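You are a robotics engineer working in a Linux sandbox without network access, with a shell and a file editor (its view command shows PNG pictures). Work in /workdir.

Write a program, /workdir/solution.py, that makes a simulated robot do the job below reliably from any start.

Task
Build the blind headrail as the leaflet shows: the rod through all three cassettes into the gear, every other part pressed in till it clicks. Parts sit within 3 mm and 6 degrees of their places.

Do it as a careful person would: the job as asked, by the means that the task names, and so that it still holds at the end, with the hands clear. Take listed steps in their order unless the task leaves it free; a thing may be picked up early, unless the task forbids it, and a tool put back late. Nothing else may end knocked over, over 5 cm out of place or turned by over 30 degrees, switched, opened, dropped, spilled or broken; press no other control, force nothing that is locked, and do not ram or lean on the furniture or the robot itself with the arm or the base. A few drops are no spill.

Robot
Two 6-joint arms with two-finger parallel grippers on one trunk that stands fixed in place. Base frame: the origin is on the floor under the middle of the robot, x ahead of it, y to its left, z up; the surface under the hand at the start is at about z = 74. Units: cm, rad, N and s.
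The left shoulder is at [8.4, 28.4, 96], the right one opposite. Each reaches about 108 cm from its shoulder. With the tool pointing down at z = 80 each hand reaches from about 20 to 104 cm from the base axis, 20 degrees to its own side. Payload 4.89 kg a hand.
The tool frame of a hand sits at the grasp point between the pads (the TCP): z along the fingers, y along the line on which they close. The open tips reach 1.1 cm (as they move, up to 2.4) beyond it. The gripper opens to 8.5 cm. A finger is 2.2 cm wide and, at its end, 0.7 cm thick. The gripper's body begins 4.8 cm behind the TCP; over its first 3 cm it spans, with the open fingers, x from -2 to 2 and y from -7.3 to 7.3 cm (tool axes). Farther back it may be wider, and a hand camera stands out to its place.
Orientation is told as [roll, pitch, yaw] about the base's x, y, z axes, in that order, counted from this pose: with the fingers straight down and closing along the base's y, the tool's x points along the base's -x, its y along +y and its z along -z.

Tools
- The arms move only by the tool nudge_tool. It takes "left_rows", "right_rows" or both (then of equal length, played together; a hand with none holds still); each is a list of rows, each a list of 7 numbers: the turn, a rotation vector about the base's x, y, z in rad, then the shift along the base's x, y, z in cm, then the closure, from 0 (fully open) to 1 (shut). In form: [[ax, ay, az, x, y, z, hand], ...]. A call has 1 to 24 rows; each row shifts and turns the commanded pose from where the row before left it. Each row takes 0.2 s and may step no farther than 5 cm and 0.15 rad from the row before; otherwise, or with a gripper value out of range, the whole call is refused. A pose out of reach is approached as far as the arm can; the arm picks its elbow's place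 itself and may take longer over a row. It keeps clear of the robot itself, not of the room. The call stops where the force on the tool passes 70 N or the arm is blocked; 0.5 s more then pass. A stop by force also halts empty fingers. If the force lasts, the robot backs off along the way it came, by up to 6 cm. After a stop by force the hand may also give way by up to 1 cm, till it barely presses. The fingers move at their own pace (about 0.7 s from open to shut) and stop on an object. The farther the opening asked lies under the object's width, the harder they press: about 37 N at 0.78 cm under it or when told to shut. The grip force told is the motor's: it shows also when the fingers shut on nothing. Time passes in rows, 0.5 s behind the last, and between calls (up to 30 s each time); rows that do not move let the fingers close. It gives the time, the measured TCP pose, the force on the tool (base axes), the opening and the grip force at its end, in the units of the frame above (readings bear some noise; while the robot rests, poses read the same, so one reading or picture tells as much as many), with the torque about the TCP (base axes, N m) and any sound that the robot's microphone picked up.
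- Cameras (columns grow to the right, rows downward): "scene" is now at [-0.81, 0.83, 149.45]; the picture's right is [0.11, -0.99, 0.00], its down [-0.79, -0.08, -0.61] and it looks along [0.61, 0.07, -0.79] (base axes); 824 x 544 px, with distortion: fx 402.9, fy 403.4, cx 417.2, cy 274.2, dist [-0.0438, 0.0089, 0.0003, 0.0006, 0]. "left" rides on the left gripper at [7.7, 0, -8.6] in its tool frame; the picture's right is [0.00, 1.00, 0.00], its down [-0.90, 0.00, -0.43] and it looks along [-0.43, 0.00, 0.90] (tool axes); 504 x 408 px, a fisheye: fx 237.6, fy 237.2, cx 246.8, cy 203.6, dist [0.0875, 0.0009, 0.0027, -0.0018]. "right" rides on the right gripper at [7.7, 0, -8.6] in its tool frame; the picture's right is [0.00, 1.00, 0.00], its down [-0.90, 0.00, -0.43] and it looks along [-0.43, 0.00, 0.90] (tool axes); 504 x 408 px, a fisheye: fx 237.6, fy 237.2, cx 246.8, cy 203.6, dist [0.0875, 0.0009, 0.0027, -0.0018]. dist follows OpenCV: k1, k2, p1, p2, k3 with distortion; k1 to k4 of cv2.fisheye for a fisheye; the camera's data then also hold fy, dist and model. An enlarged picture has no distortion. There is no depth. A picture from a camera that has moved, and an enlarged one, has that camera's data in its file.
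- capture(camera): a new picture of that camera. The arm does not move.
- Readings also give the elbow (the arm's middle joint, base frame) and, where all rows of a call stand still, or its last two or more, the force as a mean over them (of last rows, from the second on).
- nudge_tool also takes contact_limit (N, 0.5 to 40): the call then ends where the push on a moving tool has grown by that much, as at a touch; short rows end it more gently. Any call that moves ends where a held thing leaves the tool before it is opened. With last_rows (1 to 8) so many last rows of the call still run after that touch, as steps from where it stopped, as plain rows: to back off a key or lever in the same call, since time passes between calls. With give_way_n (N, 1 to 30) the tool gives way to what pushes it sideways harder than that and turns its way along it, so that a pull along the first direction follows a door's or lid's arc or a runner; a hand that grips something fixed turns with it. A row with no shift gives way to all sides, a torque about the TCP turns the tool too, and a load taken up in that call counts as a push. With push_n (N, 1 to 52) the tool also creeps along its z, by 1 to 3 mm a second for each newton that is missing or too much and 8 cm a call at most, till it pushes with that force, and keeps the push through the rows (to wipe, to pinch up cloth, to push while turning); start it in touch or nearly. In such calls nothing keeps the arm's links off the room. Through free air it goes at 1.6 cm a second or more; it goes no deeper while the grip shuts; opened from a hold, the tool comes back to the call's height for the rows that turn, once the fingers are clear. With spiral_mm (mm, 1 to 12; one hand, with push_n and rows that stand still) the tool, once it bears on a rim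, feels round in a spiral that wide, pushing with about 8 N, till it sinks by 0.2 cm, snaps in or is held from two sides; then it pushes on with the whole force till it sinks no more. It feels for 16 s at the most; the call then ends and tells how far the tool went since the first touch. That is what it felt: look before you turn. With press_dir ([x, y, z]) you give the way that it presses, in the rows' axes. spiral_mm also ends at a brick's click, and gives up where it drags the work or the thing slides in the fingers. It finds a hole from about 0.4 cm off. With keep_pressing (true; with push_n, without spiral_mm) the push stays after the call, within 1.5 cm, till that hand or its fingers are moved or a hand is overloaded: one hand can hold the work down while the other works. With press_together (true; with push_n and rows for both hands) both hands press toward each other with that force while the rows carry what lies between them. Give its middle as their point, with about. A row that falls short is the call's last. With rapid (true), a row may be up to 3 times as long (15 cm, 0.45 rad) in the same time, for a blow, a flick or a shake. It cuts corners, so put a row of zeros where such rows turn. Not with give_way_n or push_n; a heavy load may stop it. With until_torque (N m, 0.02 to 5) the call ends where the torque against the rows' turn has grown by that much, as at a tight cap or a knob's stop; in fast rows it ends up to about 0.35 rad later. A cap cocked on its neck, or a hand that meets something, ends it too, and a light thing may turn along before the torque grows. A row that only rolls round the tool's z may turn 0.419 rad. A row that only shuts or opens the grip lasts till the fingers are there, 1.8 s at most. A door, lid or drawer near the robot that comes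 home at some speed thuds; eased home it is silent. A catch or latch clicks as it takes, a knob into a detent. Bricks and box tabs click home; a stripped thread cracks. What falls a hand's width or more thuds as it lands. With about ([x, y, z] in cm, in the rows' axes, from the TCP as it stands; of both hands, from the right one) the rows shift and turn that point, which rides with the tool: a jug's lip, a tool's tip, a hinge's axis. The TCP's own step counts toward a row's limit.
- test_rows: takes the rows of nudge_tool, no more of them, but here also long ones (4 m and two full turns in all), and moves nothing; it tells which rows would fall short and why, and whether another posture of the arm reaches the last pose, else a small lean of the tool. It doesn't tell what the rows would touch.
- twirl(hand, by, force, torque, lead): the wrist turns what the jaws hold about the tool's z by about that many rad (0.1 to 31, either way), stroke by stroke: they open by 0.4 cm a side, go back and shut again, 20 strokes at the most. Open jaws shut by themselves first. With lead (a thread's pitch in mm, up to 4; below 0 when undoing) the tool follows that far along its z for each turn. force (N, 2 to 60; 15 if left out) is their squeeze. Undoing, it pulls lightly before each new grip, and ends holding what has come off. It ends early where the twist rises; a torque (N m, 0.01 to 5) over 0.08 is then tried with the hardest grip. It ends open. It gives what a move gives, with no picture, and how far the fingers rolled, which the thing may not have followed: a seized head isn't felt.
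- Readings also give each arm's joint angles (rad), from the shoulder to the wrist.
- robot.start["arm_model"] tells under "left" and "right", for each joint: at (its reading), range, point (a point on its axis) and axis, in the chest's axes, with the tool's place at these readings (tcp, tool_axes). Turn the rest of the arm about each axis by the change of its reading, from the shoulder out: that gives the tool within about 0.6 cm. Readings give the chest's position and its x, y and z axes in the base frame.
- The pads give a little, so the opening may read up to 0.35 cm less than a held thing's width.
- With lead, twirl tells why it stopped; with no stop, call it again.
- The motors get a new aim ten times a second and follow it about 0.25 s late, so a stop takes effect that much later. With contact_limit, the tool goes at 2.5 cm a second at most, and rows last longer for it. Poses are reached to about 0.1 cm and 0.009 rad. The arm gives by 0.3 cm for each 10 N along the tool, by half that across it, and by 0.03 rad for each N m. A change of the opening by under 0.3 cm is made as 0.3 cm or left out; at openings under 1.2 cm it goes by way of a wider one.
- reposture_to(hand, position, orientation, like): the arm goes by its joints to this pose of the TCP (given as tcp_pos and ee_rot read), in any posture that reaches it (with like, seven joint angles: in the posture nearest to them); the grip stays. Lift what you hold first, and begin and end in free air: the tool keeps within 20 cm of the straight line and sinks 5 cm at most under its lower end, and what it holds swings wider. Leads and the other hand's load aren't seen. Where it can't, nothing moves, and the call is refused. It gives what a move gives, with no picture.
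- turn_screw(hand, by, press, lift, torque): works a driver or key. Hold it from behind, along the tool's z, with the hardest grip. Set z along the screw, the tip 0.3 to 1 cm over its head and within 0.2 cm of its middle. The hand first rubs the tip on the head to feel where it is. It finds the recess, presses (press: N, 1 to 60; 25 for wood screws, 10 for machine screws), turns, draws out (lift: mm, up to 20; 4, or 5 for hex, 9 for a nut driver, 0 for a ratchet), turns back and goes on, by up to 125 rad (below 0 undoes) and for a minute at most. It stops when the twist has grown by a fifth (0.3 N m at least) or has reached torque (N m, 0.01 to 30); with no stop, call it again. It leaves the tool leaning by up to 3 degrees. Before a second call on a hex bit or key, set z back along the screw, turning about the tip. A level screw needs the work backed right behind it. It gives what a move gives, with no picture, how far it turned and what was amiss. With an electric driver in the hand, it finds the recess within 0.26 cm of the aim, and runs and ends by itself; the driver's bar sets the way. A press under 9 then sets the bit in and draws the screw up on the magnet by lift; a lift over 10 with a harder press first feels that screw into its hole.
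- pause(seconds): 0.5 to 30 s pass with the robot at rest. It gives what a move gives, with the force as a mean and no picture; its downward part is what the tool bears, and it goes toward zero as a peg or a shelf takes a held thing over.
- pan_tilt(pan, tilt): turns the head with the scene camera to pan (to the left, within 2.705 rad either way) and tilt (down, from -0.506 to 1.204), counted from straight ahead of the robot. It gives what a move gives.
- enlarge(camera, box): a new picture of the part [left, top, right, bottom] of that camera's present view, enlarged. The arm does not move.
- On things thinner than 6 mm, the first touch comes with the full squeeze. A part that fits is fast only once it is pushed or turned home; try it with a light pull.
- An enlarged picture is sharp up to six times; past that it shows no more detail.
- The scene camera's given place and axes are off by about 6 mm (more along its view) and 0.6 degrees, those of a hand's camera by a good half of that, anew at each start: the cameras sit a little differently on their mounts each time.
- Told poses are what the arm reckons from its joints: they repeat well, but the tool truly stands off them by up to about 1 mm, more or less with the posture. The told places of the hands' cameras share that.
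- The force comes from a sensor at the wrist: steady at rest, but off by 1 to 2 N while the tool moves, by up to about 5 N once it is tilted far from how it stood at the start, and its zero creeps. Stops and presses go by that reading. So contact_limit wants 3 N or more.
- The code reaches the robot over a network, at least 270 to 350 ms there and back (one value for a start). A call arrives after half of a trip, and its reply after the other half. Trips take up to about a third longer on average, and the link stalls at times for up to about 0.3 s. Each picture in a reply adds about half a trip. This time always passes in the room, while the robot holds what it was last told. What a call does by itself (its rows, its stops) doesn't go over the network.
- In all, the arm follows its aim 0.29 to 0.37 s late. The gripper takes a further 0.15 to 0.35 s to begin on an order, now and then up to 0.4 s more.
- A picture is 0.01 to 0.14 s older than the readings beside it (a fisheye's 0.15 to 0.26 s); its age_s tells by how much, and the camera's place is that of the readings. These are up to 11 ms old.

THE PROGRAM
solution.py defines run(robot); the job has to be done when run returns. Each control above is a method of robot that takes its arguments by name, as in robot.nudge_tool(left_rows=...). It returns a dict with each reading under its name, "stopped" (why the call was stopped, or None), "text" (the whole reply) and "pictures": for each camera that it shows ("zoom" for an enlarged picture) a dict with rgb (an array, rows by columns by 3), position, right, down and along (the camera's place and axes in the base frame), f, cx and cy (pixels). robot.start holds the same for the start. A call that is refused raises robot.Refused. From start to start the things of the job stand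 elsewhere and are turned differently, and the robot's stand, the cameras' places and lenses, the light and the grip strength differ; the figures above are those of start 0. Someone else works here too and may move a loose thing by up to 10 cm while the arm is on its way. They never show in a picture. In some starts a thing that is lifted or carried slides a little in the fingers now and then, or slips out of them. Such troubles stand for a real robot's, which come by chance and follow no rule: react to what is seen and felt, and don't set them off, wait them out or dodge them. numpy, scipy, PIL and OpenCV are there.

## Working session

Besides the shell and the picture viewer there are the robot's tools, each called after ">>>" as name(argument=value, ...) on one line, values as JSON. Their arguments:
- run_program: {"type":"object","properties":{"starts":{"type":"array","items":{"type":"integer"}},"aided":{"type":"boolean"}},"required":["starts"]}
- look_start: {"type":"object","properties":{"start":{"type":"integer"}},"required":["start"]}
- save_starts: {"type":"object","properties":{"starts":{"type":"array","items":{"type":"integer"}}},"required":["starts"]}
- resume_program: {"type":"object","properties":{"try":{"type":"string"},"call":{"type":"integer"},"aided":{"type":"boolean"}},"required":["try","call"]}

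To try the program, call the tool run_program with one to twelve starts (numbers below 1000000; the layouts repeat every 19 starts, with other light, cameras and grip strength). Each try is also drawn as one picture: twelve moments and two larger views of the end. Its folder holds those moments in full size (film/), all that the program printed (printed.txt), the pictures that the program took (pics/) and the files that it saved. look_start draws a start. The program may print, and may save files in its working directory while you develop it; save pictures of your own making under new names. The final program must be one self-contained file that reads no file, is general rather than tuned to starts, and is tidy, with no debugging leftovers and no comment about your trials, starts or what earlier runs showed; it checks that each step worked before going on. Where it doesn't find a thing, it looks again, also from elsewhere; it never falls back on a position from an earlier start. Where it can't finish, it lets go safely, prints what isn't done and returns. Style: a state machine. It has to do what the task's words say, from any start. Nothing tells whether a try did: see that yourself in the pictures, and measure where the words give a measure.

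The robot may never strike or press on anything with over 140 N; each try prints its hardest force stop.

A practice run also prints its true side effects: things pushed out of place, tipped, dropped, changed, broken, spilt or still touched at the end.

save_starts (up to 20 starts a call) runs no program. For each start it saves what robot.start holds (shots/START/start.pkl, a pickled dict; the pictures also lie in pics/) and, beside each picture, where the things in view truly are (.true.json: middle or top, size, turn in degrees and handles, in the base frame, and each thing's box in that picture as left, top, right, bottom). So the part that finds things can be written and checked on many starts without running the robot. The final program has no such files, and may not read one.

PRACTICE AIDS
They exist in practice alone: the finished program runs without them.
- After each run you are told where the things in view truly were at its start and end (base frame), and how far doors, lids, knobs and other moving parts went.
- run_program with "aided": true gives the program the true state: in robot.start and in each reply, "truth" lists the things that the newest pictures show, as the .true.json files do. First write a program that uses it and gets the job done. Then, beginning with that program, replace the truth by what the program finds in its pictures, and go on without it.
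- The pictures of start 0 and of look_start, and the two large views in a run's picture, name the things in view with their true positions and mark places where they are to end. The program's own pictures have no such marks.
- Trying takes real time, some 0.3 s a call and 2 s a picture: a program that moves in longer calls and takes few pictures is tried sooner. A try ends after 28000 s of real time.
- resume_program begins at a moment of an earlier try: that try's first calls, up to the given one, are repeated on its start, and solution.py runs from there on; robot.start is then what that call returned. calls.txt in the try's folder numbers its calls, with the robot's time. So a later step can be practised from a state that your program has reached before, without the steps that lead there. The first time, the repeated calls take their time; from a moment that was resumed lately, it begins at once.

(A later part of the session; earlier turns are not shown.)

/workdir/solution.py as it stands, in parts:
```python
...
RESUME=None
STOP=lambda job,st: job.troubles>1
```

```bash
        """Whether the part has slid so that the fingers would meet the channel or hold it askew."""
        kind = self.part.kind
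        tips = apply(inv(self.hold), [(x, 0, tip_reach(kind.grip_width)) for x in (-1.1, 1.1)])
        too_deep = kind is not CLIP and tips[:, 2].min() + kind.seat_height < WALL_TOP - 0.15
        return too_deep or angle(self.hold[:3, 2], -Z) > 20

    def press(self):
        """Presses the part home with the fingertips, till it clicks, and looks whether it sits."""
        bench, arm, kind = self.bench, self.arm, self.part.kind
        x = self.steps[0][1]
        inward = 1 if x <= 0 else -1
        top = np.array([x + min(kind.grip_shift, 0.85), 0, kind.seat_height + kind.half[2]])
        at = bench.channel @ grasp_at(top, -Z, -inward * Y, kind.press_opening, 0).tool
        arm.go(shifted(arm.aim, 2.2 * Z), 0.8)
        arm.set_opening(kind.press_opening)
        arm.clicked = False
        if not arm.steer(shifted(at, 1.0 * Z), 0.4, 4):
            arm.aim, rest = arm.pose, arm.force
            arm.move(shifted(at, -0.4 * Z), 0.12, contact_limit=4)
        for _ in range(20):
            push = arm.force - rest
            if arm.clicked or push[2] > MAX_PRESS:
                break
            sideways = 0.015 * push * (1, 1, 0)
            arm.follow([shifted(arm.aim, sideways * k / 3 - 0.09 * k * Z) for k in (1, 2, 3, 3)])
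        arm.go(shifted(arm.aim, (at[2, 3] + 1.0 - arm.aim[2, 3]) * Z), 0.4)
        arm.asked_opening = 6.0
        arm.go(shifted(at, 4.5 * Z))
        view = arm.look(self.round_rail(x, *((12.5, 3) if inward > 0 else (3, 12.5)), 5.0))
        seat = pose(None, (x, 0, kind.seat_height))
        view.blinds.append((bench.channel @ seat, [kind.box]))
        channel = self.measure_channel(view)
        view.blinds[-1] = (channel, bench.rail_boxes[1:] + CHANNEL.boxes)
        T = refine([view], kind.shape, channel @ seat, [0.3, 0.1, 0.2, 0.02, 0.08, 0.02], frame=channel)
        self.part.pose = T
        off = inv(channel) @ T
        if not arm.clicked or distance(off, seat) > 0.35 or turn_between(off, seat) > 6:
            self.part.sure = True
            bench.loose.append(self.part)
            raise Trouble(f"the {kind.name} hasn't clicked into its seat")
        bench.mount(kind.shape, kind.box, off[:3, 3] * X + seat[2, 3] * Z)
        self.mounted.append((kind, seat))
        return self.finish_step()

    # The rod.

    def rod_at(self, channel, tip, height=ROD_HEIGHT, across=0.0):
        """The tool's pose that puts the held rod along the channel, with its tip at this x."""
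        return channel @ pose(None, (tip + ROD_HALF_LENGTH, across, height)) @ inv(self.hold)

    def measure_rod(self, own, channel):
        """Looks how the rod sits in the hand now, with the hand's camera and the scene camera."""
        arm = self.arm
        self.check_grip(2 * ROD_HALF_WIDTH + 0.1, 2 * ROD_HALF_WIDTH)
        expected = own.tool @ self.hold
        scene = self.head.look(np.vstack([apply(expected, corners(np.array(ROD_BOX) + [[-2], [2]])),
                                          self.round_rail(12, 6, 6)]))
        scene.blinds = [(a.pose, hand_blind(a.opening) + [((-6, -5, -30), (10, 5, -8))]) for a in self.arms]
        seen = refine([scene], self.bench.rail, channel, [0.3, 0.3, 0.01, 1e-4, 1e-4, 1e-3], (0.3, 0.2, 0.12))
        scene.pose = shifted(scene.pose, channel[:3, 3] - seen[:3, 3])
        scene.blinds.append((channel, self.bench.rail.boxes))
        T = find_held_rod(own, scene, expected)
        if support([scene], ROD, T) < 0.3:
            raise Trouble("the rod doesn't show in the hand")
        self.hold = inv(own.tool) @ T
        arm.carry(ROD_BOX, self.hold)

    def pick_rod(self):
        bench = self.bench
        rod = max((bench.rod, turned(bench.rod, Z, 180)), key=lambda T: T[:3, 0] @ bench.channel[:3, 0])
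        arm = self.arm = self.nearest_arms(apply(bench.channel, 35 * X))[0]
        for overhang, gap in itertools.product(ROD_OVERHANG + np.array([0, -1, 1, -2, 2]), (1.0, 0.5)):
            tips = np.array([overhang - ROD_HALF_LENGTH, 0, -0.35])
            tips[2] = max(tips[2], ground(bench.board, apply(rod, tips)) + 0.17 - apply(rod, tips * X)[2])
            grasp = grasp_at(tips, -Z, Y, 2 * ROD_HALF_WIDTH, gap)
            at = rod @ grasp.tool
            if has_room(arm, at, grasp, bench.obstacles(ROD)) and self.bring(arm, backed_off(at), [at]):
                break
        else:
            raise Trouble("the hand can't get at the rod")
        arm.set_opening(grasp.opening)
        view = arm.look(apply(rod, corners(((tips[0] - 14, -2, 0), (tips[0] + 3, 2, 0)))))
        view.blinds += bench.blinds()
        rod = find_again(view, ROD, rod, 1.2, 2.4, [0.5, 0.5, 0.03, 0.001, 0.001, 0.02])
        rod = shifted(rod, rod[:3, 0] * ((bench.rod[:3, 3] - rod[:3, 3]) @ rod[:3, 0]))
        if support([view], ROD, rod) < 0.4:
            raise Trouble("the rod isn't where it was")
        at = rod @ grasp.tool
        if any(arm.steer(backed_off(at, way), step, 6) for way, step in ((2.5, 0.5), (0, 0.3))):
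            if distance(arm.pose, at) > 0.2:
                raise Trouble("the hand met something on its way to the rod")
        self.part, self.grasp, self.hold = None, grasp, inv(arm.pose) @ rod
        self.hold[1, 3] -= apply(self.hold, tips * X)[1]
        arm.set_opening(0)
        self.check_grip(2 * ROD_HALF_WIDTH + 0.1, 2 * ROD_HALF_WIDTH)
        arm.carry(ROD_BOX, self.hold)
        bench.rod = None
        arm.go(shifted(arm.aim, LIFT * Z), 1.0)
        if not self.bring(arm, self.rod_at(bench.channel, ROD_START, 7.5)):
            raise Trouble("the hand finds no way to the channel's end")
        return State.HOLD_CHANNEL

    def hold_channel(self):
        """The other hand grips the channel, which is loose, near the gear."""
        bench = self.bench
        arm = next(a for a in self.arms if a is not self.arm)
        for x in (-14.5, -12, -9.5, -16.5, -7.5):
            grasp = grasp_at(np.array([x, 0, 1.8]), -Z, -Y, 2 * CHANNEL_HALF_WIDTH, 0.7)
            at = bench.channel @ grasp.tool
            if has_room(arm, at, grasp, bench.obstacles(CHANNEL)) and self.bring(arm, backed_off(at), [at]):
                break
        else:
            raise Trouble("the hand can't get at the channel")
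        arm.set_opening(grasp.opening)
        self.measure_channel(arm.look(self.round_rail(x, 13, 3, 5.0)))
        at = bench.channel @ grasp.tool
        if any(arm.steer(backed_off(at, way), 0.4, 6) for way in (3.5, 0)):
            raise Trouble("the hand met something on its way to the channel")
        self.holder = arm
        arm.set_opening(0)
        if abs(arm.opening - grasp.width) > 0.4:
            raise Trouble("the hand doesn't hold the channel")
        return State.FEED_ROD if len(self.arm.load) else State.PUSH_ROD

    def feed_rod(self):
        """Threads the rod into the cassettes, as far as the fingers can go."""
        arm = self.arm
        arm.go(self.rod_at(self.bench.channel, 1.0, 7.5))
        view = arm.look(self.round_rail(14, 7, 7, 7.5))
        view.blinds.append((view.tool @ self.hold, [np.array(ROD_BOX) + [[-0.1], [0.1]]]))
        channel = self.measure_channel(view)
        view.blinds.pop()
        self.measure_rod(view, channel)
        arm.go(self.rod_at(channel, ROD_START, 7.5))
        if any(arm.steer(self.rod_at(channel, ROD_START, h), 0.5, 5) for h in (4.0, ROD_HEIGHT)):
            raise Trouble("the rod met something on its way down")
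        self.measure_rod(arm.look(apply(arm.pose @ self.hold, corners(((-9, -1.5, 0), (4, 1.5, 0))))), channel)
        mouth = CASSETTE_SEATS[-1] + CASSETTE.half[0]
        for up, across in ((0, 0), (0.22, 0), (-0.22, 0), (0, 0.22), (0, -0.22), (0.4, 0), (-0.4, 0)):
            if not any(arm.steer(self.rod_at(channel, mouth + ahead, ROD_HEIGHT + up, across), 0.15, 5)
                       for ahead in (1.0, 0.4, -1.5)):
                break
            arm.go(self.rod_at(channel, mouth + 1.0, ROD_HEIGHT + up, across), 0.3)
        else:
            raise Trouble("the rod doesn't find the cassette's hole")
        stops = 0
        while (left := apply(inv(channel), arm.pose[:3, 3])[0] - FEED_END) > 0.2:
            tip = apply(inv(channel) @ arm.pose @ self.hold, -ROD_HALF_LENGTH * X)[0]
            stops += arm.steer(self.rod_at(channel, tip - min(left, 4.0), ROD_HEIGHT + up, across), 0.35, 8)
            if stops > 3:
                raise Trouble("the rod sticks in the cassettes")
        self.bench.rod = arm.pose @ self.hold
        arm.let_go(2.0)
        arm.go(shifted(arm.aim, 4 * Z), 0.8)
        return State.PUSH_ROD

    def rod_tail(self):
        """Looks at the rod's free end from above it. Returns where that is along the channel."""
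        bench, arm = self.bench, self.arm
        tail = apply(inv(bench.channel) @ bench.rod, ROD_HALF_LENGTH * X)
        arm.asked_opening = 4.0
        arm.go(bench.channel @ grasp_at(tail + (2.5, 0, 4.0), -Z, Y, 0, 0).tool)
        view = arm.look(apply(bench.channel, tail + corners(((-6, -2.5, 0), (4, 2.5, 1)))))
        view.blinds.append((bench.channel, [b for b in bench.rail.boxes]))
        rod = slide_rod([view], bench.rod, 3.0)
        bench.rod = refine([view], ROD, rod, [0.2, 0.2, 0.1, 0.002, 0.004, 0.004], (0.3, 0.15, 0.08), rod)
        return apply(inv(bench.channel) @ bench.rod, ROD_HALF_LENGTH * X)

    def push_rod(self):
        """Pushes the rod's free end with the side of the shut fingers, till it is inside the channel."""
        bench, arm = self.bench, self.arm

        def behind(tail, height=0.0):
            tips = np.array([tail + PAD_HALF_WIDTH, 0, ROD_HEIGHT - 0.6 + height])
            return bench.channel @ grasp_at(tips, -Z, Y, 0, 0).tool

        tail = self.rod_tail()[0]
        for limit in (8, 14, 20):
            arm.set_opening(0)
            if any(arm.steer(behind(tail + 0.8, height), 0.5, 5) for height in (2.5, 0)):
                raise Trouble("the fingers don't get behind the rod")
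            for goal in [x for x in (26.0, 20.0, 17.6) if x < tail] + [ROD_TAIL_HOME - 0.3]:
                if arm.steer(behind(goal), 0.4 if goal > 17 else 0.12, limit):
                    break
            reached = apply(inv(bench.channel), arm.pose[:3, 3])[0] - PAD_HALF_WIDTH
            bench.rod = bench.channel @ pose(None, (reached - ROD_HALF_LENGTH, 0, ROD_HEIGHT))
            arm.go(behind(reached + 0.5), 0.3)
            arm.go(behind(reached + 0.5, 4.0), 0.8)
            tail = self.rod_tail()[0]
            if tail < ROD_TAIL_HOME + 0.15:
                bench.rod = None
                bench.mount(ROD, ROD_BOX, (tail - ROD_HALF_LENGTH, 0, ROD_HEIGHT))
                self.release_channel()
                return self.finish_step()
        raise Trouble("the rod doesn't go home")

    def release_channel(self):
        if self.holder:
            arm, self.holder = self.holder, None
            arm.let_go(arm.opening + 1.4)
            arm.go(shifted(arm.aim, APPROACH * Z), 1.0)

    # The end, and what to do about trouble.

    def check(self):
        self.park(self.arms)
        view = self.head.look(self.round_rail(0, 20, 20, 5.0))
        channel = refine([view], self.bench.rail, self.bench.channel, ON_BOARD, (0.3, 0.2, 0.12))
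        view.blinds = [(channel, CHANNEL.boxes)]
        for kind, seat in self.mounted:
            if not looks_like(view, kind, channel @ seat):
                print(f"Clicked in, but not seen in the last picture: a {kind.name}.")
        print("The headrail is built.")
        return State.DONE

    def recover(self):
        """Gets the hands clear, and puts down what they still hold."""
        self.release_channel()
        for arm in self.arms:
            if len(arm.load) and self.part is not None and arm.opening > 1.0:
                arm.move(shifted(arm.aim, max(self.bench.board[2, 3] + 13 - arm.aim[2, 3], 0) * Z), 0.8)
                self.top = None
                return State.SET_DOWN
            if distance(arm.pose, arm.home) > 1:
                arm.let_go(arm.opening + 1.2)
                arm.move(backed_off(arm.aim, 4), 0.8)
                arm.move(shifted(arm.aim, 4 * Z))
        return State.SURVEY if self.calibrated else State.FIND_BENCH

    def give_up(self):
        print("Not done: " + ", ".join(name_of(kind) for kind, _ in self.steps) + ".")
        self.release_channel()
        for arm in self.arms:
            if len(arm.load):
                arm.move(shifted(arm.aim, -15 * Z), 0.3, contact_limit=4)
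                arm.let_go(arm.opening + 1.2)
                arm.move(backed_off(arm.aim))
        self.park(self.arms)
        return State.DONE


def name_of(kind):
    return "rod" if kind is ROD else kind.name


E
cat > src/z_run.py <<'E'
def run(robot):
    Job(robot).run()
E
python3 - <<'E'
def sub(path, old, new, count=1):
    s=open(path).read(); assert old in s,(path,old); open(path,'w').write(s.replace(old,new,count))
sub('/workdir/src/d_models.py','''    press_opening: float = 0.0
''','''    press_opening: float = 0.0
    view_yaws: tuple = (45, 135, 225, 315)
''')
sub('/workdir/src/g_find.py','def find_near(view, kind, ups, place, board, reach=2.25, spread=None):','def find_near(view, kind, ups, place, board, spread=None):')
sub('/workdir/src/g_find.py','grid(np.zeros(3), reach, 0.25), 0.25)','grid(np.zeros(3), 2.25, 0.25), 0.25)')
E
cat > exp/logger.py <<'E'


import pickle as _pk, time as _time, io as _io, os as _os, builtins as _bi
np.set_printoptions(precision=3,suppress=True,linewidth=200)
_L=open('out.txt','w')
def log(*a): _L.write(' '.join(map(str,a))+'\n');_L.flush()
def print(*a): log('PRINT',*a);_bi.print(*a)
class Logged:
    """dev only: records calls"""
    def __init__(s,r,n=0):
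        s.r=r;s.start=r.start;s.Refused=r.Refused;s.n=n;s.truth={};s.note(r.start);s.time=0
    def note(s,rep):
        if rep.get('truth'): s.truth=rep['truth']
    def __getattr__(s,name):
        if name.startswith('__'): raise AttributeError(name)
        def call(**kw):
            try: rep=getattr(s.r,name)(**kw)
            except s.r.Refused as e:
                s.n+=1;log('   REFUSED',name,e);raise
            s.n+=1;s.note(rep);s.time=rep.get('time',s.time)
            for p in rep.get('pictures',{}).values(): p['n']=s.n
            extra=[l[:90] for l in rep['text'].split('\n') if not l.startswith(('left_','right_','time','chest','head','left joints','right joints','stopped in'))]
            if name=='nudge_tool':
                h='left' if 'left_rows' in kw else 'right';st=rep['stopped'] or ''
                st='CONTACT' if 'as much as was asked' in st else st[:160]
                log(f'   [{s.n}] t={rep.get("time")}',h[0],len(kw[h+'_rows']),kw.get('contact_limit',''),rep[h+'_tcp_pos'],rep[h+'_ee_rot'],'F',rep[h+'_wrist_force'],'w',rep[h+'_grip_width'],st,extra or '')
            elif name=='test_rows':
                if 'would fall short' in rep['text']: log(f'   [{s.n}] test',rep['text'][:160].replace('\n',' '))
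            else: log(f'   [{s.n}]',name,kw.get('camera',''),extra if name not in('enlarge','capture') else '')
            return rep
        return call
E
cat > exp/full.py <<'E'
# dev harness: traces, checkpoints
_SHARED={'GEAR':GEAR,'CASSETTE':CASSETTE,'PLUG':PLUG,'CLIP':CLIP,'ROD':ROD,'CHANNEL':CHANNEL,'BOARD':BOARD,'LEAFLET':LEAFLET}
_CLS={c.__name__:c for c in (Job,Arm,Head,Bench,Part,Grasp,Shape,Linkage)}
def _freeze(o,memo):
    for k,v in _SHARED.items():
        if o is v: return ('@shared',k)
    if isinstance(o,Logged): return ('@robot',)
    if isinstance(o,View): return ('@view',o.n,o.told,o.pose,o.f,o.centre,[(T,[np.array(b) for b in bx]) for T,bx in o.blinds],getattr(o,'tool',None))
    if type(o).__name__ in _CLS:
        if id(o) in memo: return ('@ref',id(o))
        memo.add(id(o));return ('@obj',type(o).__name__,id(o),{k:_freeze(v,memo) for k,v in o.__dict__.items()})
    if isinstance(o,(list,tuple)): return ('@seq',isinstance(o,list),[_freeze(v,memo) for v in o])
    if isinstance(o,dict): return {k:(np.zeros(np.shape(v)[:2]+(0,)) if k=='rgb' else _freeze(v,memo)) for k,v in o.items()}
    if isinstance(o,enum.Enum): return o.name
    return o
def _thaw(o,memo,robot,load=None):
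    t=lambda v:_thaw(v,memo,robot,load)
    if isinstance(o,dict): return {k:t(v) for k,v in o.items()}
    if isinstance(o,tuple):
        if o[0]=='@shared': return _SHARED[o[1]]
        if o[0]=='@robot': return robot
        if o[0]=='@ref': return memo[o[1]]
        if o[0]=='@view': return load(o)
        if o[0]=='@seq': return (list if o[1] else tuple)(t(v) for v in o[2])
        x=memo[o[2]]=object.__new__(_CLS[o[1]]);x.__dict__.update(t(o[3]));return x
    return o
def _pp(T):
    return 'None' if T is None else '%s x%s z%s'%(np.round(T[:3,3],2),np.round(T[:3,0],2),np.round(T[:3,2],2))
def run(robot,resume=None):
    resume=RESUME
    ck=None
    if resume:
        f=open('/workdir/runs/%s/ck.pkl'%resume[0],'rb')
        while ck is None or ck[0]!=resume[1]: ck=_pk.load(f)
    R=Logged(robot,resume[1] if resume else 0)
    trace=open('trace.pkl','wb');cks=open('ck.pkl','wb');G=globals()
    init=View.__init__
    def vinit(s,picture,*a,**k): init(s,picture,*a,**k);s.n=picture.get('n')
    View.__init__=vinit
    def near(T,name):
        c=[t for t in R.truth if name in t['name']]
        if not c or T is None: return ''
        t=min(c,key=lambda t:np.linalg.norm(T[:3,3]-t['centre']));return 'TRUE d=%s yaw %s tilt %s'%(np.round(T[:3,3]-t['centre'],2),t['yaw'],t['tilt'])
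    def nm(shape): return next((k.name for k in KINDS if k.shape is shape),'rod' if shape is ROD else 'channel')
    depth=[0]
    def wrap(name,say):
        f=G[name]
        def g(*a,**k):
            fa=_freeze(a,set()) if not depth[0] else None
            depth[0]+=1;t0=_time.process_time()
            try: r=f(*a,**k)
            finally: depth[0]-=1
            if not depth[0]:
                _pk.dump((R.n,name,fa,_freeze(r,set()),R.truth),trace);trace.flush()
                log('  >',name,'%.1fs'%(_time.process_time()-t0),say(r,*a))
            return r
        G[name]=g
    wrap('find_held',lambda r,v,s,T:'%s sup %.2f moved %s %.1fdeg %s'%(nm(s),support([v],s,r),np.round(v.tool[:3,:3].T@(r-T)[:3,3],2),turn_between(r,T),near(r,nm(s))))
    wrap('find_again',lambda r,v,s,T,*a:'%s sup %.2f moved %s %.1fdeg %s'%(nm(s),support([v],s,r),np.round((r-T)[:3,3],2),turn_between(r,T),near(r,nm(s))))
    wrap('find_rail',lambda r,v,s,T:'None' if r is None else 'sup %.2f marks %.2f moved %s %.2fdeg %s'%(support([v],s,r),support([v],s.crosswise(),r),np.round((r-T)[:3,3],2),heading(r[:3,0])-heading(T[:3,0]),near(shifted(r,1.7*Z),'channel')))
    wrap('find_near',lambda r,v,k,*a:'%s %s'%(k.name,[round(support([v],k.shape,T),2) for T in r[:4]]))
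    wrap('way_up',lambda r,V,k,T:'%s sure %.0f sup %.2f %s %s'%(k.name,r[1],support(V,k.shape,r[0]),_pp(r[0]),near(r[0],k.name)))
    wrap('find_parts',lambda r,*a:[(p.kind.name,round(p.score,2),near(p.pose,p.kind.name)[5:28]) for p in r[:10]])
    wrap('find_rod',lambda r,*a:near(r,'rod'))
    wrap('find_held_rod',lambda r,o,s,T:'sup %.2f %.2f moved %s %s %s'%(support([o],ROD,r),support([s],ROD,r),np.round((r-T)[:3,3],2),np.round(np.degrees(rotvec(r@inv(T))),2),near(r,'rod')))
    wrap('slide_rod',lambda r,V,T,*a:'%s %s'%(np.round((r-T)[:3,3],2),near(r,'rod')))
    wrap('floor_darkness',lambda r,*a:r)
    wrap('adjust',lambda r,V,th,*a:'cor %s %s sup %s %s'%(r[0][:3,3],np.degrees(rotvec(r[0])),[round(support([v],th[-1][0],r[1][-1]),2) for v in V],near(shifted(r[1][-1],1.7*Z),'channel')))
    t00=_time.time()
    def state_wrap(st):
        f=getattr(Job,st.name.lower())
        def g(job):
            _pk.dump((R.n,st.name,_freeze(job,set())),cks);cks.flush()
            log('==',st.name,'call',R.n,'t',R.time,'real %d'%(_time.time()-t00),name_of(job.steps[0][0]) if job.steps else '',_pp(job.part.pose) if job.part else '')
            if STOP and STOP(job,st): return State.DONE
            r=f(job)
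            if st is State.PRESS: log('  SEATED',_pp(inv(job.bench.channel)@job._last) if hasattr(job,'_last') else '')
            return r
        setattr(Job,st.name.lower(),g)
    for st in State:
        if st is not State.DONE: state_wrap(st)
    if ck:
        job=_thaw(ck[2],{},R);job.run(State[ck[1]])
    else: Job(R).run()
    log('END real %d'%(_time.time()-t00),'t',R.time,'calls',R.n)
E
cat > build.sh <<'E'
#!/bin/bash
# build.sh            : final file
# build.sh dev [RESUME-expr] [STOP-expr] : dev build with logger, traces and checkpoints
cd /workdir
if [ "$1" = dev ]; then { cat src/[a-y]_*.py exp/logger.py exp/full.py; echo "RESUME=${2:-None}"; echo "STOP=${3:-None}"; } > solution.py
elif [ -n "$1" ]; then cat src/[a-y]_*.py exp/logger.py $1 > solution.py; else cat src/[a-z]_*.py > solution.py; fi
python3 -m py_compile solution.py
E
./build.sh dev None "lambda job,st: job.troubles>1" && python3 -m pyflakes solution.py 2>/dev/null | head; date
```

```text
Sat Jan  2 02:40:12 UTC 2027
```

>>> run_program(starts=[1], aided=true)

```text
start 1: the program ran to its end; ended at 551 s after 285 calls; force stops 0; side effects: rail cassette1 is still touched; picture: runs/014_start1/film.png
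truly, at the start (base frame, cm): drive rod middle [45.8, 5.0, 76.3], turned -90.0 degrees; winder gear middle [50.3, 41.7, 76.5], turned 94.0 degrees; cord cassette middle [43.3, -33.8, 76.3], turned -97.0 degrees; cord cassette middle [56.8, -27.4, 76.3], turned 68.0 degrees; cord cassette middle [67.8, -4.0, 76.3], turned 11.0 degrees; end plug middle [83.7, -27.4, 74.9], turned 13.0 degrees; mounting clip middle [69.9, 5.6, 75.2], turned -87.0 degrees; mounting clip middle [42.6, 23.3, 75.7], turned 14.0 degrees; headrail channel middle [56.3, 8.0, 76.6], turned -90.0 degrees; headrail work board middle [55.3, 2.0, 75.0], turned -90.0 degrees
truly, at the end (base frame, cm): drive rod middle [45.8, 5.0, 76.3], turned -90.0 degrees; winder gear middle [56.6, 25.9, 77.5], turned -90.0 degrees; cord cassette middle [43.3, -33.8, 76.3], turned -97.0 degrees; cord cassette middle [56.6, 19.3, 83.5], turned -91.0 degrees; cord cassette middle [56.5, 19.4, 77.3], turned 90.0 degrees; end plug middle [83.7, -27.4, 74.9], turned 13.0 degrees; mounting clip middle [69.9, 5.6, 75.2], turned -87.0 degrees; mounting clip middle [42.6, 23.3, 75.7], turned 14.0 degrees; headrail channel middle [56.5, 8.2, 76.6], turned -90.0 degrees; headrail work board middle [55.3, 2.0, 75.0], turned -90.0 degrees; headrail leaflet middle [92.9, -1.1, 87.3], turned -91.0 degrees
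INSPECT: no gear shows where one was seen
PRESS: the right hand was stopped: stopped in row 7 (right hand): the held thing left the tool; the commanded pose is now the measured one
INSERT: the cassette doesn't go into the channel
```

```bash
cd /workdir
tail -3 runs/014_start1/calls.txt; grep -v '^   \[' runs/014_start1/out.txt | cut -c1-230
```

```text
283 547.9 s nudge_tool
284 549.6 s nudge_tool
285 551.1 s nudge_tool
== FIND_BENCH call 0 t 0 real 0 gear 
== CALIBRATE call 7 t 8.2 real 6 gear 
  > adjust 0.5s cor [-0.021  0.143  0.045] [0.172 0.146 0.038] sup [0.95, 0.95, 0.94, 0.95, 0.9, 0.93] TRUE d=[-0.05 -0.05 -0.01] yaw -90.0 tilt 0
  > floor_darkness 0.0s 0.7190441489219666
  > adjust 0.5s cor [ 0.083 -0.336 -0.149] [-0.115 -0.184  0.218] sup [0.94, 0.9, 0.94, 0.96, 0.93] TRUE d=[ 0.06 -0.02 -0.01] yaw -90.0 tilt 0
  > floor_darkness 0.0s 0.0450328066945076
  > adjust 1.3s cor [ 0.018  0.699 -1.159] [-0.306 -0.036  0.223] sup [0.0, 0.98, 0.95, 0.0, 0.98, 0.96] 
== SURVEY call 50 t 74.7 real 51 gear 
  > find_rod 0.1s TRUE d=[-0.03 -0.01  0.01] yaw -90.0 tilt 0
  > find_parts 17.7s [('cassette', 0.91, 'd=[-0.09 -0.05  0.  ] y'), ('plug', 0.88, 'd=[-0.09 -0.14 -0.01] y'), ('clip', 0.83, 'd=[ 0.04 -0.07 -0.07] y'), ('gear', 0.81, 'd=[ 0.21  0.04 -0.15] y'), ('cassette', 0.78, 'd=[-0.27  0.
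== CHOOSE call 57 t 74.7 real 75 gear 
== INSPECT call 57 t 74.7 real 75 gear [50.51 41.74 76.35] x[-0.06  0.99 -0.09] z[1.   0.06 0.01]
  > find_near 0.7s gear [0.83, 0.83, 0.78, 0.78]
  > way_up 0.0s gear sure 10 sup 0.83 [50.37 41.51 76.41] x[-0.07  0.99 -0.14] z[1.   0.07 0.01] TRUE d=[ 0.07 -0.19 -0.09] yaw 94.0 tilt 90
  > find_near 0.7s gear [0.67, 0.67, 0.67, 0.65]
  > way_up 0.0s gear sure 56 sup 0.77 [50.29 41.58 76.49] x[-0.06  0.99 -0.15] z[ 1.    0.06 -0.  ] TRUE d=[-0.01 -0.12 -0.01] yaw 94.0 tilt 90
== PICK call 63 t 110.1 real 90 gear [50.29 41.58 76.49] x[-0.06  0.99 -0.15] z[ 1.    0.06 -0.  ]
  > find_again 0.0s gear sup 0.21 moved [-1.65  1.17  0.06] 0.8deg TRUE d=[3.15 4.05 0.05] yaw 80.0 tilt 90
== INSPECT call 67 t 119.3 real 96 gear [50.29 41.58 76.49] x[-0.06  0.99 -0.15] z[ 1.    0.06 -0.  ]
  > find_near 0.6s gear []
  > find_near 0.6s gear []
  > find_near 0.6s gear []
PRINT INSPECT: no gear shows where one was seen
== RECOVER call 78 t 143.4 real 111 gear [50.29 41.58 76.49] x[-0.06  0.99 -0.15] z[ 1.    0.06 -0.  ]
== SURVEY call 81 t 150.7 real 114 gear [50.29 41.58 76.49] x[-0.06  0.99 -0.15] z[ 1.    0.06 -0.  ]
  > find_rod 0.1s TRUE d=[-0.03 -0.01  0.01] yaw -90.0 tilt 0
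  > find_parts 12.6s [('gear', 0.8, 'd=[0.1  0.05 0.01] yaw '), ('gear', 0.64, 'd=[ 54.27 -16.67  -0.88'), ('gear', 0.62, 'd=[ -7.09 -14.15  -0.5 '), ('gear', 0.5, 'd=[-6.84  2.48 -0.74] y')]
== CHOOSE call 90 t 156.0 real 135 gear [50.29 41.58 76.49] x[-0.06  0.99 -0.15] z[ 1.    0.06 -0.  ]
== INSPECT call 90 t 156.0 real 135 gear [45.6  38.75 76.51] x[ 0.18  0.98 -0.13] z[ 0.98 -0.18  0.  ]
  > find_near 0.3s gear [0.78, 0.71, 0.64, 0.6]
  > way_up 0.0s gear sure 48 sup 0.76 [45.5  38.71 76.47] x[ 0.16  0.98 -0.12] z[ 0.99 -0.16 -0.01] TRUE d=[ 0.    0.01 -0.03] yaw 80.0 tilt 90
  > find_near 0.3s gear [0.79, 0.79, 0.74, 0.73]
  > way_up 0.0s gear sure 78 sup 0.79 [45.48 38.68 76.49] x[ 0.16  0.98 -0.12] z[ 0.99 -0.17 -0.  ] TRUE d=[-0.02 -0.02 -0.01] yaw 80.0 tilt 90
== PICK call 102 t 207.9 real 158 gear [45.48 38.68 76.49] x[ 0.16  0.98 -0.12] z[ 0.99 -0.17 -0.  ]
  > find_again 0.0s gear sup 0.76 moved [-0.01  0.01 -0.01] 0.9deg TRUE d=[-0.03 -0.   -0.02] yaw 80.0 tilt 90
== SET_DOWN call 111 t 230.8 real 172 gear [45.47 38.7  76.48] x[ 0.17  0.98 -0.14] z[ 0.99 -0.17 -0.  ]
  > find_held 0.1s gear sup 0.63 moved [-0.   -0.    0.08] 0.1deg TRUE d=[-0.08 -0.02 -0.08] yaw -60.0 tilt 0
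== CHOOSE call 119 t 248.4 real 187 gear [45.32 38.03 77.2 ] x[ 0.5  -0.87  0.  ] z[0. 0. 1.]
== PICK call 119 t 248.4 real 187 gear [45.32 38.03 77.2 ] x[ 0.5  -0.87  0.  ] z[0. 0. 1.]
  > find_again 0.0s gear sup 0.80 moved [ 0.04 -0.02 -0.07] 0.2deg TRUE d=[-0.05 -0.09 -0.08] yaw -60.0 tilt 0
== INSERT call 127 t 265.4 real 197 gear [45.35 38.01 77.12] x[ 0.5  -0.87 -0.  ] z[ 0. -0.  1.]
  > find_held 0.1s gear sup 0.66 moved [-0.13  0.    0.22] 0.8deg TRUE d=[-0.05  0.04 -0.21] yaw -90.0 tilt 0
  > find_rail 0.1s sup 0.94 marks 0.68 moved [-0.04 -0.05 -0.  ] 0.15deg TRUE d=[-0.03 -0.08 -0.01] yaw -90.0 tilt 0
  > find_held 0.1s gear sup 0.66 moved [ 0.05 -0.02 -0.05] 0.6deg TRUE d=[-0.04 -0.01 -0.15] yaw -90.0 tilt 1
  > find_rail 0.1s sup 0.94 marks 0.66 moved [-0.01  0.    0.01] -0.05deg TRUE d=[-0.04 -0.08  0.01] yaw -90.0 tilt 0
== PRESS call 139 t 288.8 real 217 gear [56.32 25.74 77.41] x[-0. -1.  0.] z[0. 0. 1.]
  > find_rail 0.1s sup 0.95 marks 0.50 moved [-0.01  0.1   0.01] -0.00deg TRUE d=[-0.06 -0.09  0.01] yaw -90.0 tilt 0
  SEATED 
== SURVEY call 152 t 312.1 real 242 cassette 
  > find_rod 0.1s TRUE d=[-0.03 -0.01  0.01] yaw -90.0 tilt 0
== CHOOSE call 161 t 316.8 real 251 cassette 
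== INSPECT call 161 t 316.8 real 251 cassette [67.81 -4.07 76.27] x[0.98 0.19 0.  ] z[-0.19  0.98 -0.01]
  > find_near 0.4s cassette [0.87, 0.87, 0.87, 0.68]
  > way_up 0.0s cassette sure 27 sup 0.87 [67.83 -4.01 76.27] x[0.98 0.19 0.  ] z[ 0.19 -0.98  0.  ] TRUE d=[ 0.03 -0.01 -0.03] yaw 11.0 tilt 90
  > find_near 0.4s cassette [0.83, 0.83, 0.85, 0.85]
  > way_up 0.0s cassette sure 47 sup 0.87 [67.82 -4.   76.27] x[-0.98 -0.19 -0.  ] z[ 0.19 -0.98 -0.  ] TRUE d=[ 0.02 -0.   -0.03] yaw 11.0 tilt 90
== PICK call 167 t 331.7 real 258 cassette [67.82 -4.   76.27] x[-0.98 -0.19 -0.  ] z[ 0.19 -0.98 -0.  ]
  > find_again 0.0s cassette sup 0.93 moved [-0.02  0.05 -0.  ] 0.3deg TRUE d=[-0.    0.04 -0.03] yaw 11.0 tilt 90
== SET_DOWN call 175 t 348.7 real 269 cassette [67.8  -3.96 76.27] x[-0.98 -0.19  0.  ] z[ 0.19 -0.98 -0.  ]
  > find_held 0.1s cassette sup 0.90 moved [-0.01  0.03  0.1 ] 2.3deg TRUE d=[-0.08 -0.16 -0.07] yaw 0.0 tilt 0
== CHOOSE call 183 t 364.0 real 284 cassette [67.27 -4.13 77.  ] x[-1.  0.  0.] z[0. 0. 1.]
== PICK call 183 t 364.0 real 284 cassette [67.27 -4.13 77.  ] x[-1.  0.  0.] z[0. 0. 1.]
  > find_again 0.1s cassette sup 0.86 moved [0.01 0.15 0.08] 0.4deg TRUE d=[-0.01  0.02  0.08] yaw 0.0 tilt 0
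== INSERT call 191 t 381.4 real 294 cassette [67.29 -3.98 77.08] x[-1.    0.   -0.01] z[-0.01 -0.    1.  ]
  > find_held 0.1s cassette sup 0.74 moved [0.05 0.03 0.11] 0.2deg TRUE d=[-0.05 -0.12 -0.01] yaw 90.0 tilt 0
  > find_rail 0.1s sup 0.91 marks 0.50 moved [-0.01  0.07 -0.05] -0.25deg TRUE d=[-0.07 -0.02 -0.06] yaw -90.0 tilt 0
  > find_held 0.1s cassette sup 0.67 moved [-0.01 -0.   -0.  ] 0.1deg TRUE d=[-0.07 -0.03  0.02] yaw 90.0 tilt 1
  > find_rail 0.2s sup 0.89 marks 0.70 moved [-0.01  0.04 -0.03] 0.06deg TRUE d=[-0.08  0.03 -0.03] yaw -90.0 tilt 0
== PRESS call 202 t 404.3 real 314 cassette [56.34 19.32 77.39] x[-0.   -1.   -0.01] z[-0.   -0.01  1.  ]
PRINT PRESS: the right hand was stopped: stopped in row 7 (right hand): the held thing left the tool; the commanded pose is now the measured one
== RECOVER call 214 t 428.5 real 338 cassette [56.34 19.32 77.39] x[-0.   -1.   -0.01] z[-0.   -0.01  1.  ]
== SURVEY call 217 t 434.1 real 340 cassette [56.34 19.32 77.39] x[-0.   -1.   -0.01] z[-0.   -0.01  1.  ]
  > find_rod 0.1s TRUE d=[-0.03  0.    0.01] yaw -90.0 tilt 0
  > find_parts 0.8s []
== CHOOSE call 226 t 439.7 real 350 cassette [56.34 19.32 77.39] x[-0.   -1.   -0.01] z[-0.   -0.01  1.  ]
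== INSPECT call 226 t 439.7 real 350 cassette [ 56.71 -27.45  76.3 ] x[-0.37 -0.93  0.  ] z[ 0.93 -0.37  0.  ]
  > find_near 0.2s cassette [0.87, 0.87, 0.65, 0.65]
  > way_up 0.0s cassette sure 29 sup 0.87 [ 56.81 -27.37  76.24] x[0.37 0.93 0.  ] z[ 0.93 -0.37  0.  ] TRUE d=[ 0.01  0.03 -0.06] yaw 68.0 tilt 90
  > find_near 0.2s cassette [0.84, 0.84, 0.84, 0.65]
  > way_up 0.0s cassette sure 54 sup 0.87 [ 56.78 -27.39  76.28] x[ 0.37  0.93 -0.  ] z[ 0.93 -0.37  0.  ] TRUE d=[-0.02  0.01 -0.02] yaw 68.0 tilt 90
== PICK call 232 t 453.8 real 356 cassette [ 56.78 -27.39  76.28] x[ 0.37  0.93 -0.  ] z[ 0.93 -0.37  0.  ]
  > find_again 0.0s cassette sup 0.93 moved [ 0.01  0.03 -0.01] 0.3deg TRUE d=[-0.01  0.04 -0.03] yaw 68.0 tilt 90
== SET_DOWN call 241 t 476.8 real 372 cassette [ 56.79 -27.36  76.27] x[ 0.37  0.93 -0.  ] z[ 0.93 -0.37 -0.  ]
  > find_held 0.1s cassette sup 0.90 moved [-0.01  0.03  0.12] 2.0deg TRUE d=[-0.11 -0.1  -0.02] yaw -30.0 tilt 0
== CHOOSE call 249 t 493.3 real 392 cassette [ 67.18 -18.08  77.  ] x[ 0.87 -0.5   0.  ] z[0. 0. 1.]
== PICK call 249 t 493.3 real 392 cassette [ 67.18 -18.08  77.  ] x[ 0.87 -0.5   0.  ] z[0. 0. 1.]
  > find_again 0.1s cassette sup 0.84 moved [0.15 0.07 0.09] 0.6deg TRUE d=[ 0.03 -0.    0.08] yaw -30.0 tilt 0
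== INSERT call 257 t 510.7 real 404 cassette [ 67.33 -18.    77.08] x[ 0.86 -0.5  -0.01] z[ 0.01 -0.01  1.  ]
  > find_held 0.1s cassette sup 0.74 moved [-0.01  0.04  0.03] 0.7deg TRUE d=[ 0.   -0.09 -0.  ] yaw -91.0 tilt 1
  > find_rail 0.2s sup 0.94 marks 0.54 moved [ 0.16  0.06 -0.05] -0.35deg TRUE d=[-0.12 -0.02 -0.06] yaw -90.0 tilt 0
  > find_held 0.1s cassette sup 0.69 moved [-0.03 -0.    0.03] 0.2deg TRUE d=[-0.06 -0.02 -0.07] yaw -91.0 tilt 1
  > find_rail 0.2s sup 0.91 marks 0.54 moved [-0.03  0.01 -0.04] -0.02deg TRUE d=[-0.15 -0.01 -0.04] yaw -90.0 tilt 0
  > find_held 0.1s cassette sup 0.72 moved [-0.01 -0.    0.01] 0.1deg TRUE d=[-0.04 -0.01 -0.04] yaw -91.0 tilt 0
  > find_rail 0.1s sup 0.91 marks 0.51 moved [ 0.02 -0.   -0.01] -0.01deg TRUE d=[-0.12 -0.01 -0.01] yaw -90.0 tilt 0
  > find_held 0.1s cassette sup 0.71 moved [-0.01 -0.01  0.01] 0.1deg TRUE d=[-0.01  0.01 -0.08] yaw -91.0 tilt 0
  > find_rail 0.1s sup 0.92 marks 0.54 moved [ 0.01  0.   -0.03] 0.02deg TRUE d=[-0.11 -0.01 -0.03] yaw -90.0 tilt 0
  > find_held 0.1s cassette sup 0.72 moved [-0.01 -0.    0.01] 0.1deg TRUE d=[ 0.    0.03 -0.1 ] yaw -91.0 tilt 0
  > find_rail 0.1s sup 0.92 marks 0.54 moved [ 0.    0.01 -0.04] -0.01deg TRUE d=[-0.11 -0.   -0.04] yaw -90.0 tilt 0
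PRINT INSERT: the cassette doesn't go into the channel
== RECOVER call 285 t 551.1 real 455 cassette [56.6  19.43 81.4 ] x[-0.01 -1.   -0.01] z[-0.   -0.01  1.  ]
END real 455 t 551.1 calls 285
```

View /workdir/runs/014_start1/film.png

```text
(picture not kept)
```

```bash
cd /workdir && awk '/== INSERT call 127/,/== SURVEY call 152/' runs/014_start1/out.txt | grep -v '  > ' | cut -c1-150; awk '/== INSERT call 191/,/== SURVEY call 217/' runs/014_start1/out.txt | grep -v '  > '| cut -c1-150; awk '/== INSPECT call 90/,/== INSERT call 127/' runs/014_start1/out.txt | grep -v '  > '| cut -c1-150
```

```text
== INSERT call 127 t 265.4 real 197 gear [45.35 38.01 77.12] x[ 0.5  -0.87 -0.  ] z[ 0. -0.  1.]
   [129] t=268.1 l 6  [56.34, 24.83, 87.33] [-0.007, 0.0, 1.571] F [0.7, -0.8, -0.3] w 2.84  
   [130] enlarge left 
   [131] t=271.0 l 6 6 [56.34, 24.65, 85.13] [0.002, -0.019, 1.571] F [0.7, -0.6, 0.4] w 2.84  
   [132] enlarge left 
   [133] t=273.7 l 5 4 [56.26, 24.76, 84.67] [0.002, 0.0, 1.571] F [0.1, -0.7, -1.1] w 2.84  
   [134] t=275.5 l 4 4 [56.25, 24.67, 84.34] [0.002, 0.0, 1.571] F [1.0, -0.6, -0.8] w 2.84  
   [135] t=278.2 l 9 4 [56.25, 24.78, 83.44] [-0.007, 0.0, 1.571] F [-0.3, -0.6, -0.5] w 2.84  
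   [136] t=281.0 l 9 6 [56.26, 24.69, 81.9] [0.002, -0.009, 1.571] F [0.8, -0.9, -0.1] w 2.81  
   [137] t=283.2 l 6 4 [56.26, 24.53, 81.89] [0.001, 0.0, 1.571] F [1.3, -0.8, -0.3] w 2.81  
   [138] t=286.4 l 11 6 [56.3, 24.55, 81.21] [0.001, -0.002, 1.571] F [-0.8, -0.9, 4.8] w 2.81  
   [139] t=288.8 l 3  [56.3, 24.55, 81.22] [0.001, 0.0, 1.571] F [0.4, -1.0, 0.2] w 4.0  
== PRESS call 139 t 288.8 real 217 gear [56.32 25.74 77.41] x[-0. -1.  0.] z[0. 0. 1.]
   [140] t=290.6 l 4  [56.24, 24.48, 83.19] [0.001, 0.0, 1.571] F [0.9, -0.5, -1.3] w 4.0  
   [141] t=292.9 l 3  [56.24, 24.48, 83.18] [0.001, 0.0, 1.571] F [0.7, -0.4, -1.0] w 0.0  
   [142] t=294.3 l 2 4 [56.23, 24.8, 83.17] [0.001, 0.0, 1.571] F [0.6, -1.3, -0.3] w 0.0  
   [143] t=297.1 l 13 4 [56.28, 24.81, 82.38] [0.001, 0.0, 1.571] F [1.3, -1.9, 2.3] w 0.0 CONTACT 
   [144] t=298.9 l 4  [56.27, 24.79, 82.36] [-0.002, 0.002, 1.571] F [1.3, -3.0, 5.4] w 0.0  
   [145] t=300.7 l 4  [56.31, 24.69, 82.27] [-0.002, 0.005, 1.571] F [0.7, -3.7, 12.5] w 0.0  
   [146] t=302.5 l 4  [56.35, 24.61, 82.26] [-0.004, 0.007, 1.571] F [0.7, -5.2, 17.1] w 0.0  
   [147] t=304.3 l 4  [56.37, 24.55, 82.21] [-0.003, 0.005, 1.571] F [-0.4, -4.7, 21.8] w 0.0  
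   [148] t=306.1 l 4  [56.39, 24.53, 82.19] [-0.003, 0.004, 1.573] F [-2.9, -3.2, 29.9] w 0.0  
   [149] t=307.9 l 4  [56.33, 24.45, 82.1] [-0.005, 0.002, 1.572] F [-1.8, -4.6, 32.6] w 0.0  ['heard: snap']
   [150] t=310.3 l 7  [56.15, 24.63, 83.08] [0.001, 0.0, 1.571] F [1.2, -1.0, -0.3] w 0.0  
   [151] t=312.1 l 4  [56.16, 24.83, 86.66] [0.0, 0.0, 1.571] F [1.1, -1.4, 0.0] w 6.0  
   [152] enlarge left 
  SEATED 
== SURVEY call 152 t 312.1 real 242 cassette 
== INSERT call 191 t 381.4 real 294 cassette [67.29 -3.98 77.08] x[-1.    0.   -0.01] z[-0.01 -0.    1.  ]
   [193] t=385.6 r 14  [56.13, 19.11, 86.87] [0.0, -0.007, 1.573] F [0.4, -0.2, 0.7] w 2.81  
   [194] enlarge right 
   [195] t=388.7 r 6 6 [56.45, 19.34, 84.56] [0.0, 0.003, 1.562] F [0.2, -0.7, 0.9] w 2.81  
   [196] enlarge right 
   [197] t=391.4 r 5 4 [56.26, 19.32, 84.23] [0.002, -0.003, 1.572] F [1.4, -0.4, 0.7] w 2.81  
   [198] t=393.4 r 5 4 [56.25, 19.4, 83.84] [0.002, -0.003, 1.562] F [1.0, -0.6, 0.0] w 2.81  
   [199] t=396.2 r 9 4 [56.33, 19.32, 82.91] [0.002, -0.003, 1.562] F [0.8, -0.8, 0.3] w 2.81  
   [200] t=399.0 r 9 6 [56.35, 19.32, 81.5] [0.002, -0.009, 1.569] F [1.6, -0.7, 0.8] w 2.81  
   [201] t=402.4 r 12 6 [56.38, 19.33, 80.93] [0.002, -0.009, 1.569] F [1.4, 0.3, 1.4] w 2.81 CONTACT 
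   [202] t=404.3 r 3  [56.37, 19.33, 80.93] [0.002, -0.009, 1.569] F [1.1, 0.1, 0.5] w 4.0  
== PRESS call 202 t 404.3 real 314 cassette [56.34 19.32 77.39] x[-0.   -1.   -0.01] z[-0.   -0.01  1.  ]
   [203] t=406.1 r 4  [56.39, 19.35, 83.08] [0.002, -0.009, 1.569] F [0.7, 0.0, 0.3] w 4.0  
   [204] t=408.0 r 3  [56.39, 19.35, 83.07] [0.002, -0.009, 1.569] F [0.6, 0.2, 0.5] w 2.0  
   [205] t=409.4 r 2 4 [56.25, 19.34, 82.79] [0.002, 0.0, 1.569] F [1.7, -0.1, 0.9] w 2.0  
   [206] t=412.7 r 13 4 [56.29, 19.34, 81.87] [0.002, 0.0, 1.569] F [1.9, -0.8, 1.0] w 2.0 CONTACT 
   [207] t=414.5 r 4  [56.31, 19.35, 81.85] [0.0, 0.0, 1.569] F [0.5, -1.5, 5.7] w 2.0  
   [208] t=416.4 r 4  [56.29, 19.33, 81.84] [-0.003, -0.003, 1.569] F [1.7, -0.3, 9.5] w 2.0  
   [209] t=418.1 r 4  [56.3, 19.34, 81.83] [-0.005, -0.003, 1.569] F [1.1, -1.4, 15.1] w 2.03  
   [210] t=420.0 r 4  [56.31, 19.34, 81.82] [-0.005, -0.003, 1.569] F [0.3, -1.6, 18.9] w 2.03  
   [211] t=421.8 r 4  [56.34, 19.36, 81.81] [-0.005, -0.003, 1.569] F [-0.5, -2.8, 24.5] w 2.09  
   [212] t=423.6 r 4  [56.31, 19.33, 81.79] [-0.009, -0.007, 1.569] F [1.2, -0.8, 30.3] w 2.09  
   [213] t=426.4 r 4  [56.31, 19.35, 81.69] [-0.005, -0.002, 1.569] F [-5.2, -5.2, 35.6] w 1.88  ['heard: snap']
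   [214] t=428.5 r 8  [56.2, 19.22, 82.53] [-0.002, -0.002, 1.569] F [1.5, -1.1, 0.5] w 1.83 stopped in row 7 (right hand): the held thing left the to
PRINT PRESS: the right hand was stopped: stopped in row 7 (right hand): the held thing left the tool; the commanded pose is now the measured one
== RECOVER call 214 t 428.5 real 338 cassette [56.34 19.32 77.39] x[-0.   -1.   -0.01] z[-0.   -0.01  1.  ]
   [215] t=430.1 r 3  [56.2, 19.23, 82.55] [-0.002, -0.002, 1.569] F [1.6, -0.7, 0.6] w 3.07  
   [216] t=432.3 r 6  [56.21, 19.23, 86.56] [-0.002, -0.002, 1.569] F [1.2, -0.4, -0.5] w 3.07  
   [217] t=434.1 r 4  [56.17, 19.21, 90.52] [-0.002, -0.002, 1.569] F [0.9, -1.5, 0.1] w 3.07  
== SURVEY call 217 t 434.1 real 340 cassette [56.34 19.32 77.39] x[-0.   -1.   -0.01] z[-0.   -0.01  1.  ]
== INSPECT call 90 t 156.0 real 135 gear [45.6  38.75 76.51] x[ 0.18  0.98 -0.13] z[ 0.98 -0.18  0.  ]
   [92] t=179.6 r 24  [42.24, -12.44, 95.93] [0.05, -0.134, 0.246] F [1.1, -0.2, 0.8] w 8.53  
   [93] t=185.3 r 24  [42.56, 22.1, 87.78] [0.03, -0.283, 0.494] F [1.6, -0.9, 0.4] w 8.53  
   [94] t=188.5 r 11  [42.59, 36.51, 84.39] [-0.004, -0.351, 0.607] F [2.2, -0.8, 0.5] w 8.53  
   [95] enlarge right 
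   [97] t=195.6 r 24  [42.36, 1.92, 92.57] [0.052, -0.199, 0.349] F [1.0, 0.1, 0.4] w 8.53  
   [98] t=201.4 r 24  [42.18, -32.58, 100.73] [0.026, -0.052, 0.105] F [0.7, 0.1, 0.1] w 8.53  
   [99] t=204.6 r 11  [42.02, -46.99, 104.14] [-0.002, 0.002, 0.0] F [0.8, 0.5, 0.5] w 8.53  
   [101] t=207.9 l 10  [43.78, 41.42, 84.54] [-0.007, -0.351, -0.964] F [0.7, -0.4, 0.2] w 6.53  
   [102] enlarge left 
== PICK call 102 t 207.9 real 158 gear [45.48 38.68 76.49] x[ 0.16  0.98 -0.12] z[ 0.99 -0.17 -0.  ]
   [104] t=215.1 l 24  [48.61, 39.49, 82.99] [0.433, -0.059, 1.85] F [0.3, -0.4, -1.0] w 6.53  
   [105] t=218.1 l 10  [50.34, 38.79, 82.52] [0.152, -0.662, 2.876] F [0.8, -0.4, -2.4] w 6.53  
   [106] t=220.1 l 3  [50.34, 38.79, 82.52] [0.152, -0.662, 2.876] F [1.2, -0.6, -2.6] w 5.31  
   [107] enlarge left 
   [108] t=223.0 l 7 6 [48.79, 38.72, 80.54] [0.175, -0.658, 2.862] F [1.4, -0.7, -2.3] w 5.31  
   [109] t=226.0 l 10 6 [46.54, 38.7, 77.87] [0.175, -0.658, 2.862] F [1.8, 0.0, -0.6] w 5.31  
   [110] t=228.2 l 3  [46.53, 38.69, 77.9] [0.176, -0.661, 2.86] F [1.9, -0.6, -0.8] w 3.48  
   [111] t=230.8 l 8  [46.48, 38.69, 84.3] [0.176, -0.661, 2.86] F [1.7, -0.4, -2.8] w 3.48  
== SET_DOWN call 111 t 230.8 real 172 gear [45.47 38.7  76.48] x[ 0.17  0.98 -0.14] z[ 0.99 -0.17 -0.  ]
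   [113] t=236.5 l 21  [46.54, 38.76, 83.33] [0.004, 0.909, 0.529] F [1.3, -0.3, -1.7] w 3.48  
   [114] t=238.4 l 4  [46.55, 38.73, 80.31] [0.005, 0.907, 0.531] F [1.3, -0.8, -2.2] w 3.48  
   [115] enlarge left 
   [116] t=241.1 l 6 5 [46.57, 38.73, 78.76] [0.0, 0.904, 0.52] F [1.2, -1.0, -1.8] w 3.48  
   [117] t=243.8 l 13 3 [46.54, 38.74, 78.2] [0.0, 0.904, 0.52] F [1.4, -0.6, -0.8] w 3.48 CONTACT 
   [118] t=246.0 l 3  [46.55, 38.74, 78.2] [0.0, 0.904, 0.52] F [1.1, -0.6, -1.1] w 4.99  
   [119] t=248.4 l 7  [50.63, 41.05, 81.94] [0.0, 0.904, 0.52] F [2.0, -1.0, -1.8] w 4.99  
== CHOOSE call 119 t 248.4 real 187 gear [45.32 38.03 77.2 ] x[ 0.5  -0.87  0.  ] z[0. 0. 1.]
== PICK call 119 t 248.4 real 187 gear [45.32 38.03 77.2 ] x[ 0.5  -0.87  0.  ] z[0. 0. 1.]
   [121] t=253.1 l 16  [45.86, 36.99, 86.88] [0.003, 0.002, 2.091] F [0.5, 0.6, 0.2] w 4.99  
   [122] t=254.7 l 3  [45.86, 37.0, 86.89] [0.003, 0.002, 2.091] F [0.4, 0.6, 0.2] w 4.61  
   [123] enlarge left 
   [124] t=257.6 l 7 6 [45.87, 37.07, 84.21] [0.003, 0.002, 2.091] F [0.5, -0.7, 0.6] w 4.61  
   [125] t=260.7 l 10 6 [45.89, 37.03, 80.83] [-0.002, -0.005, 2.099] F [0.6, -1.1, 0.5] w 4.61  
   [126] t=262.9 l 3  [45.89, 37.03, 80.85] [-0.002, -0.005, 2.099] F [0.5, -1.0, 0.5] w 2.84  
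   [127] t=265.4 l 8  [45.91, 37.05, 87.32] [-0.002, -0.005, 2.099] F [0.9, -0.7, -1.2] w 2.84  
== INSERT call 127 t 265.4 real 197 gear [45.35 38.01 77.12] x[ 0.5  -0.87 -0.  ] z[ 0. -0.  1.]
```

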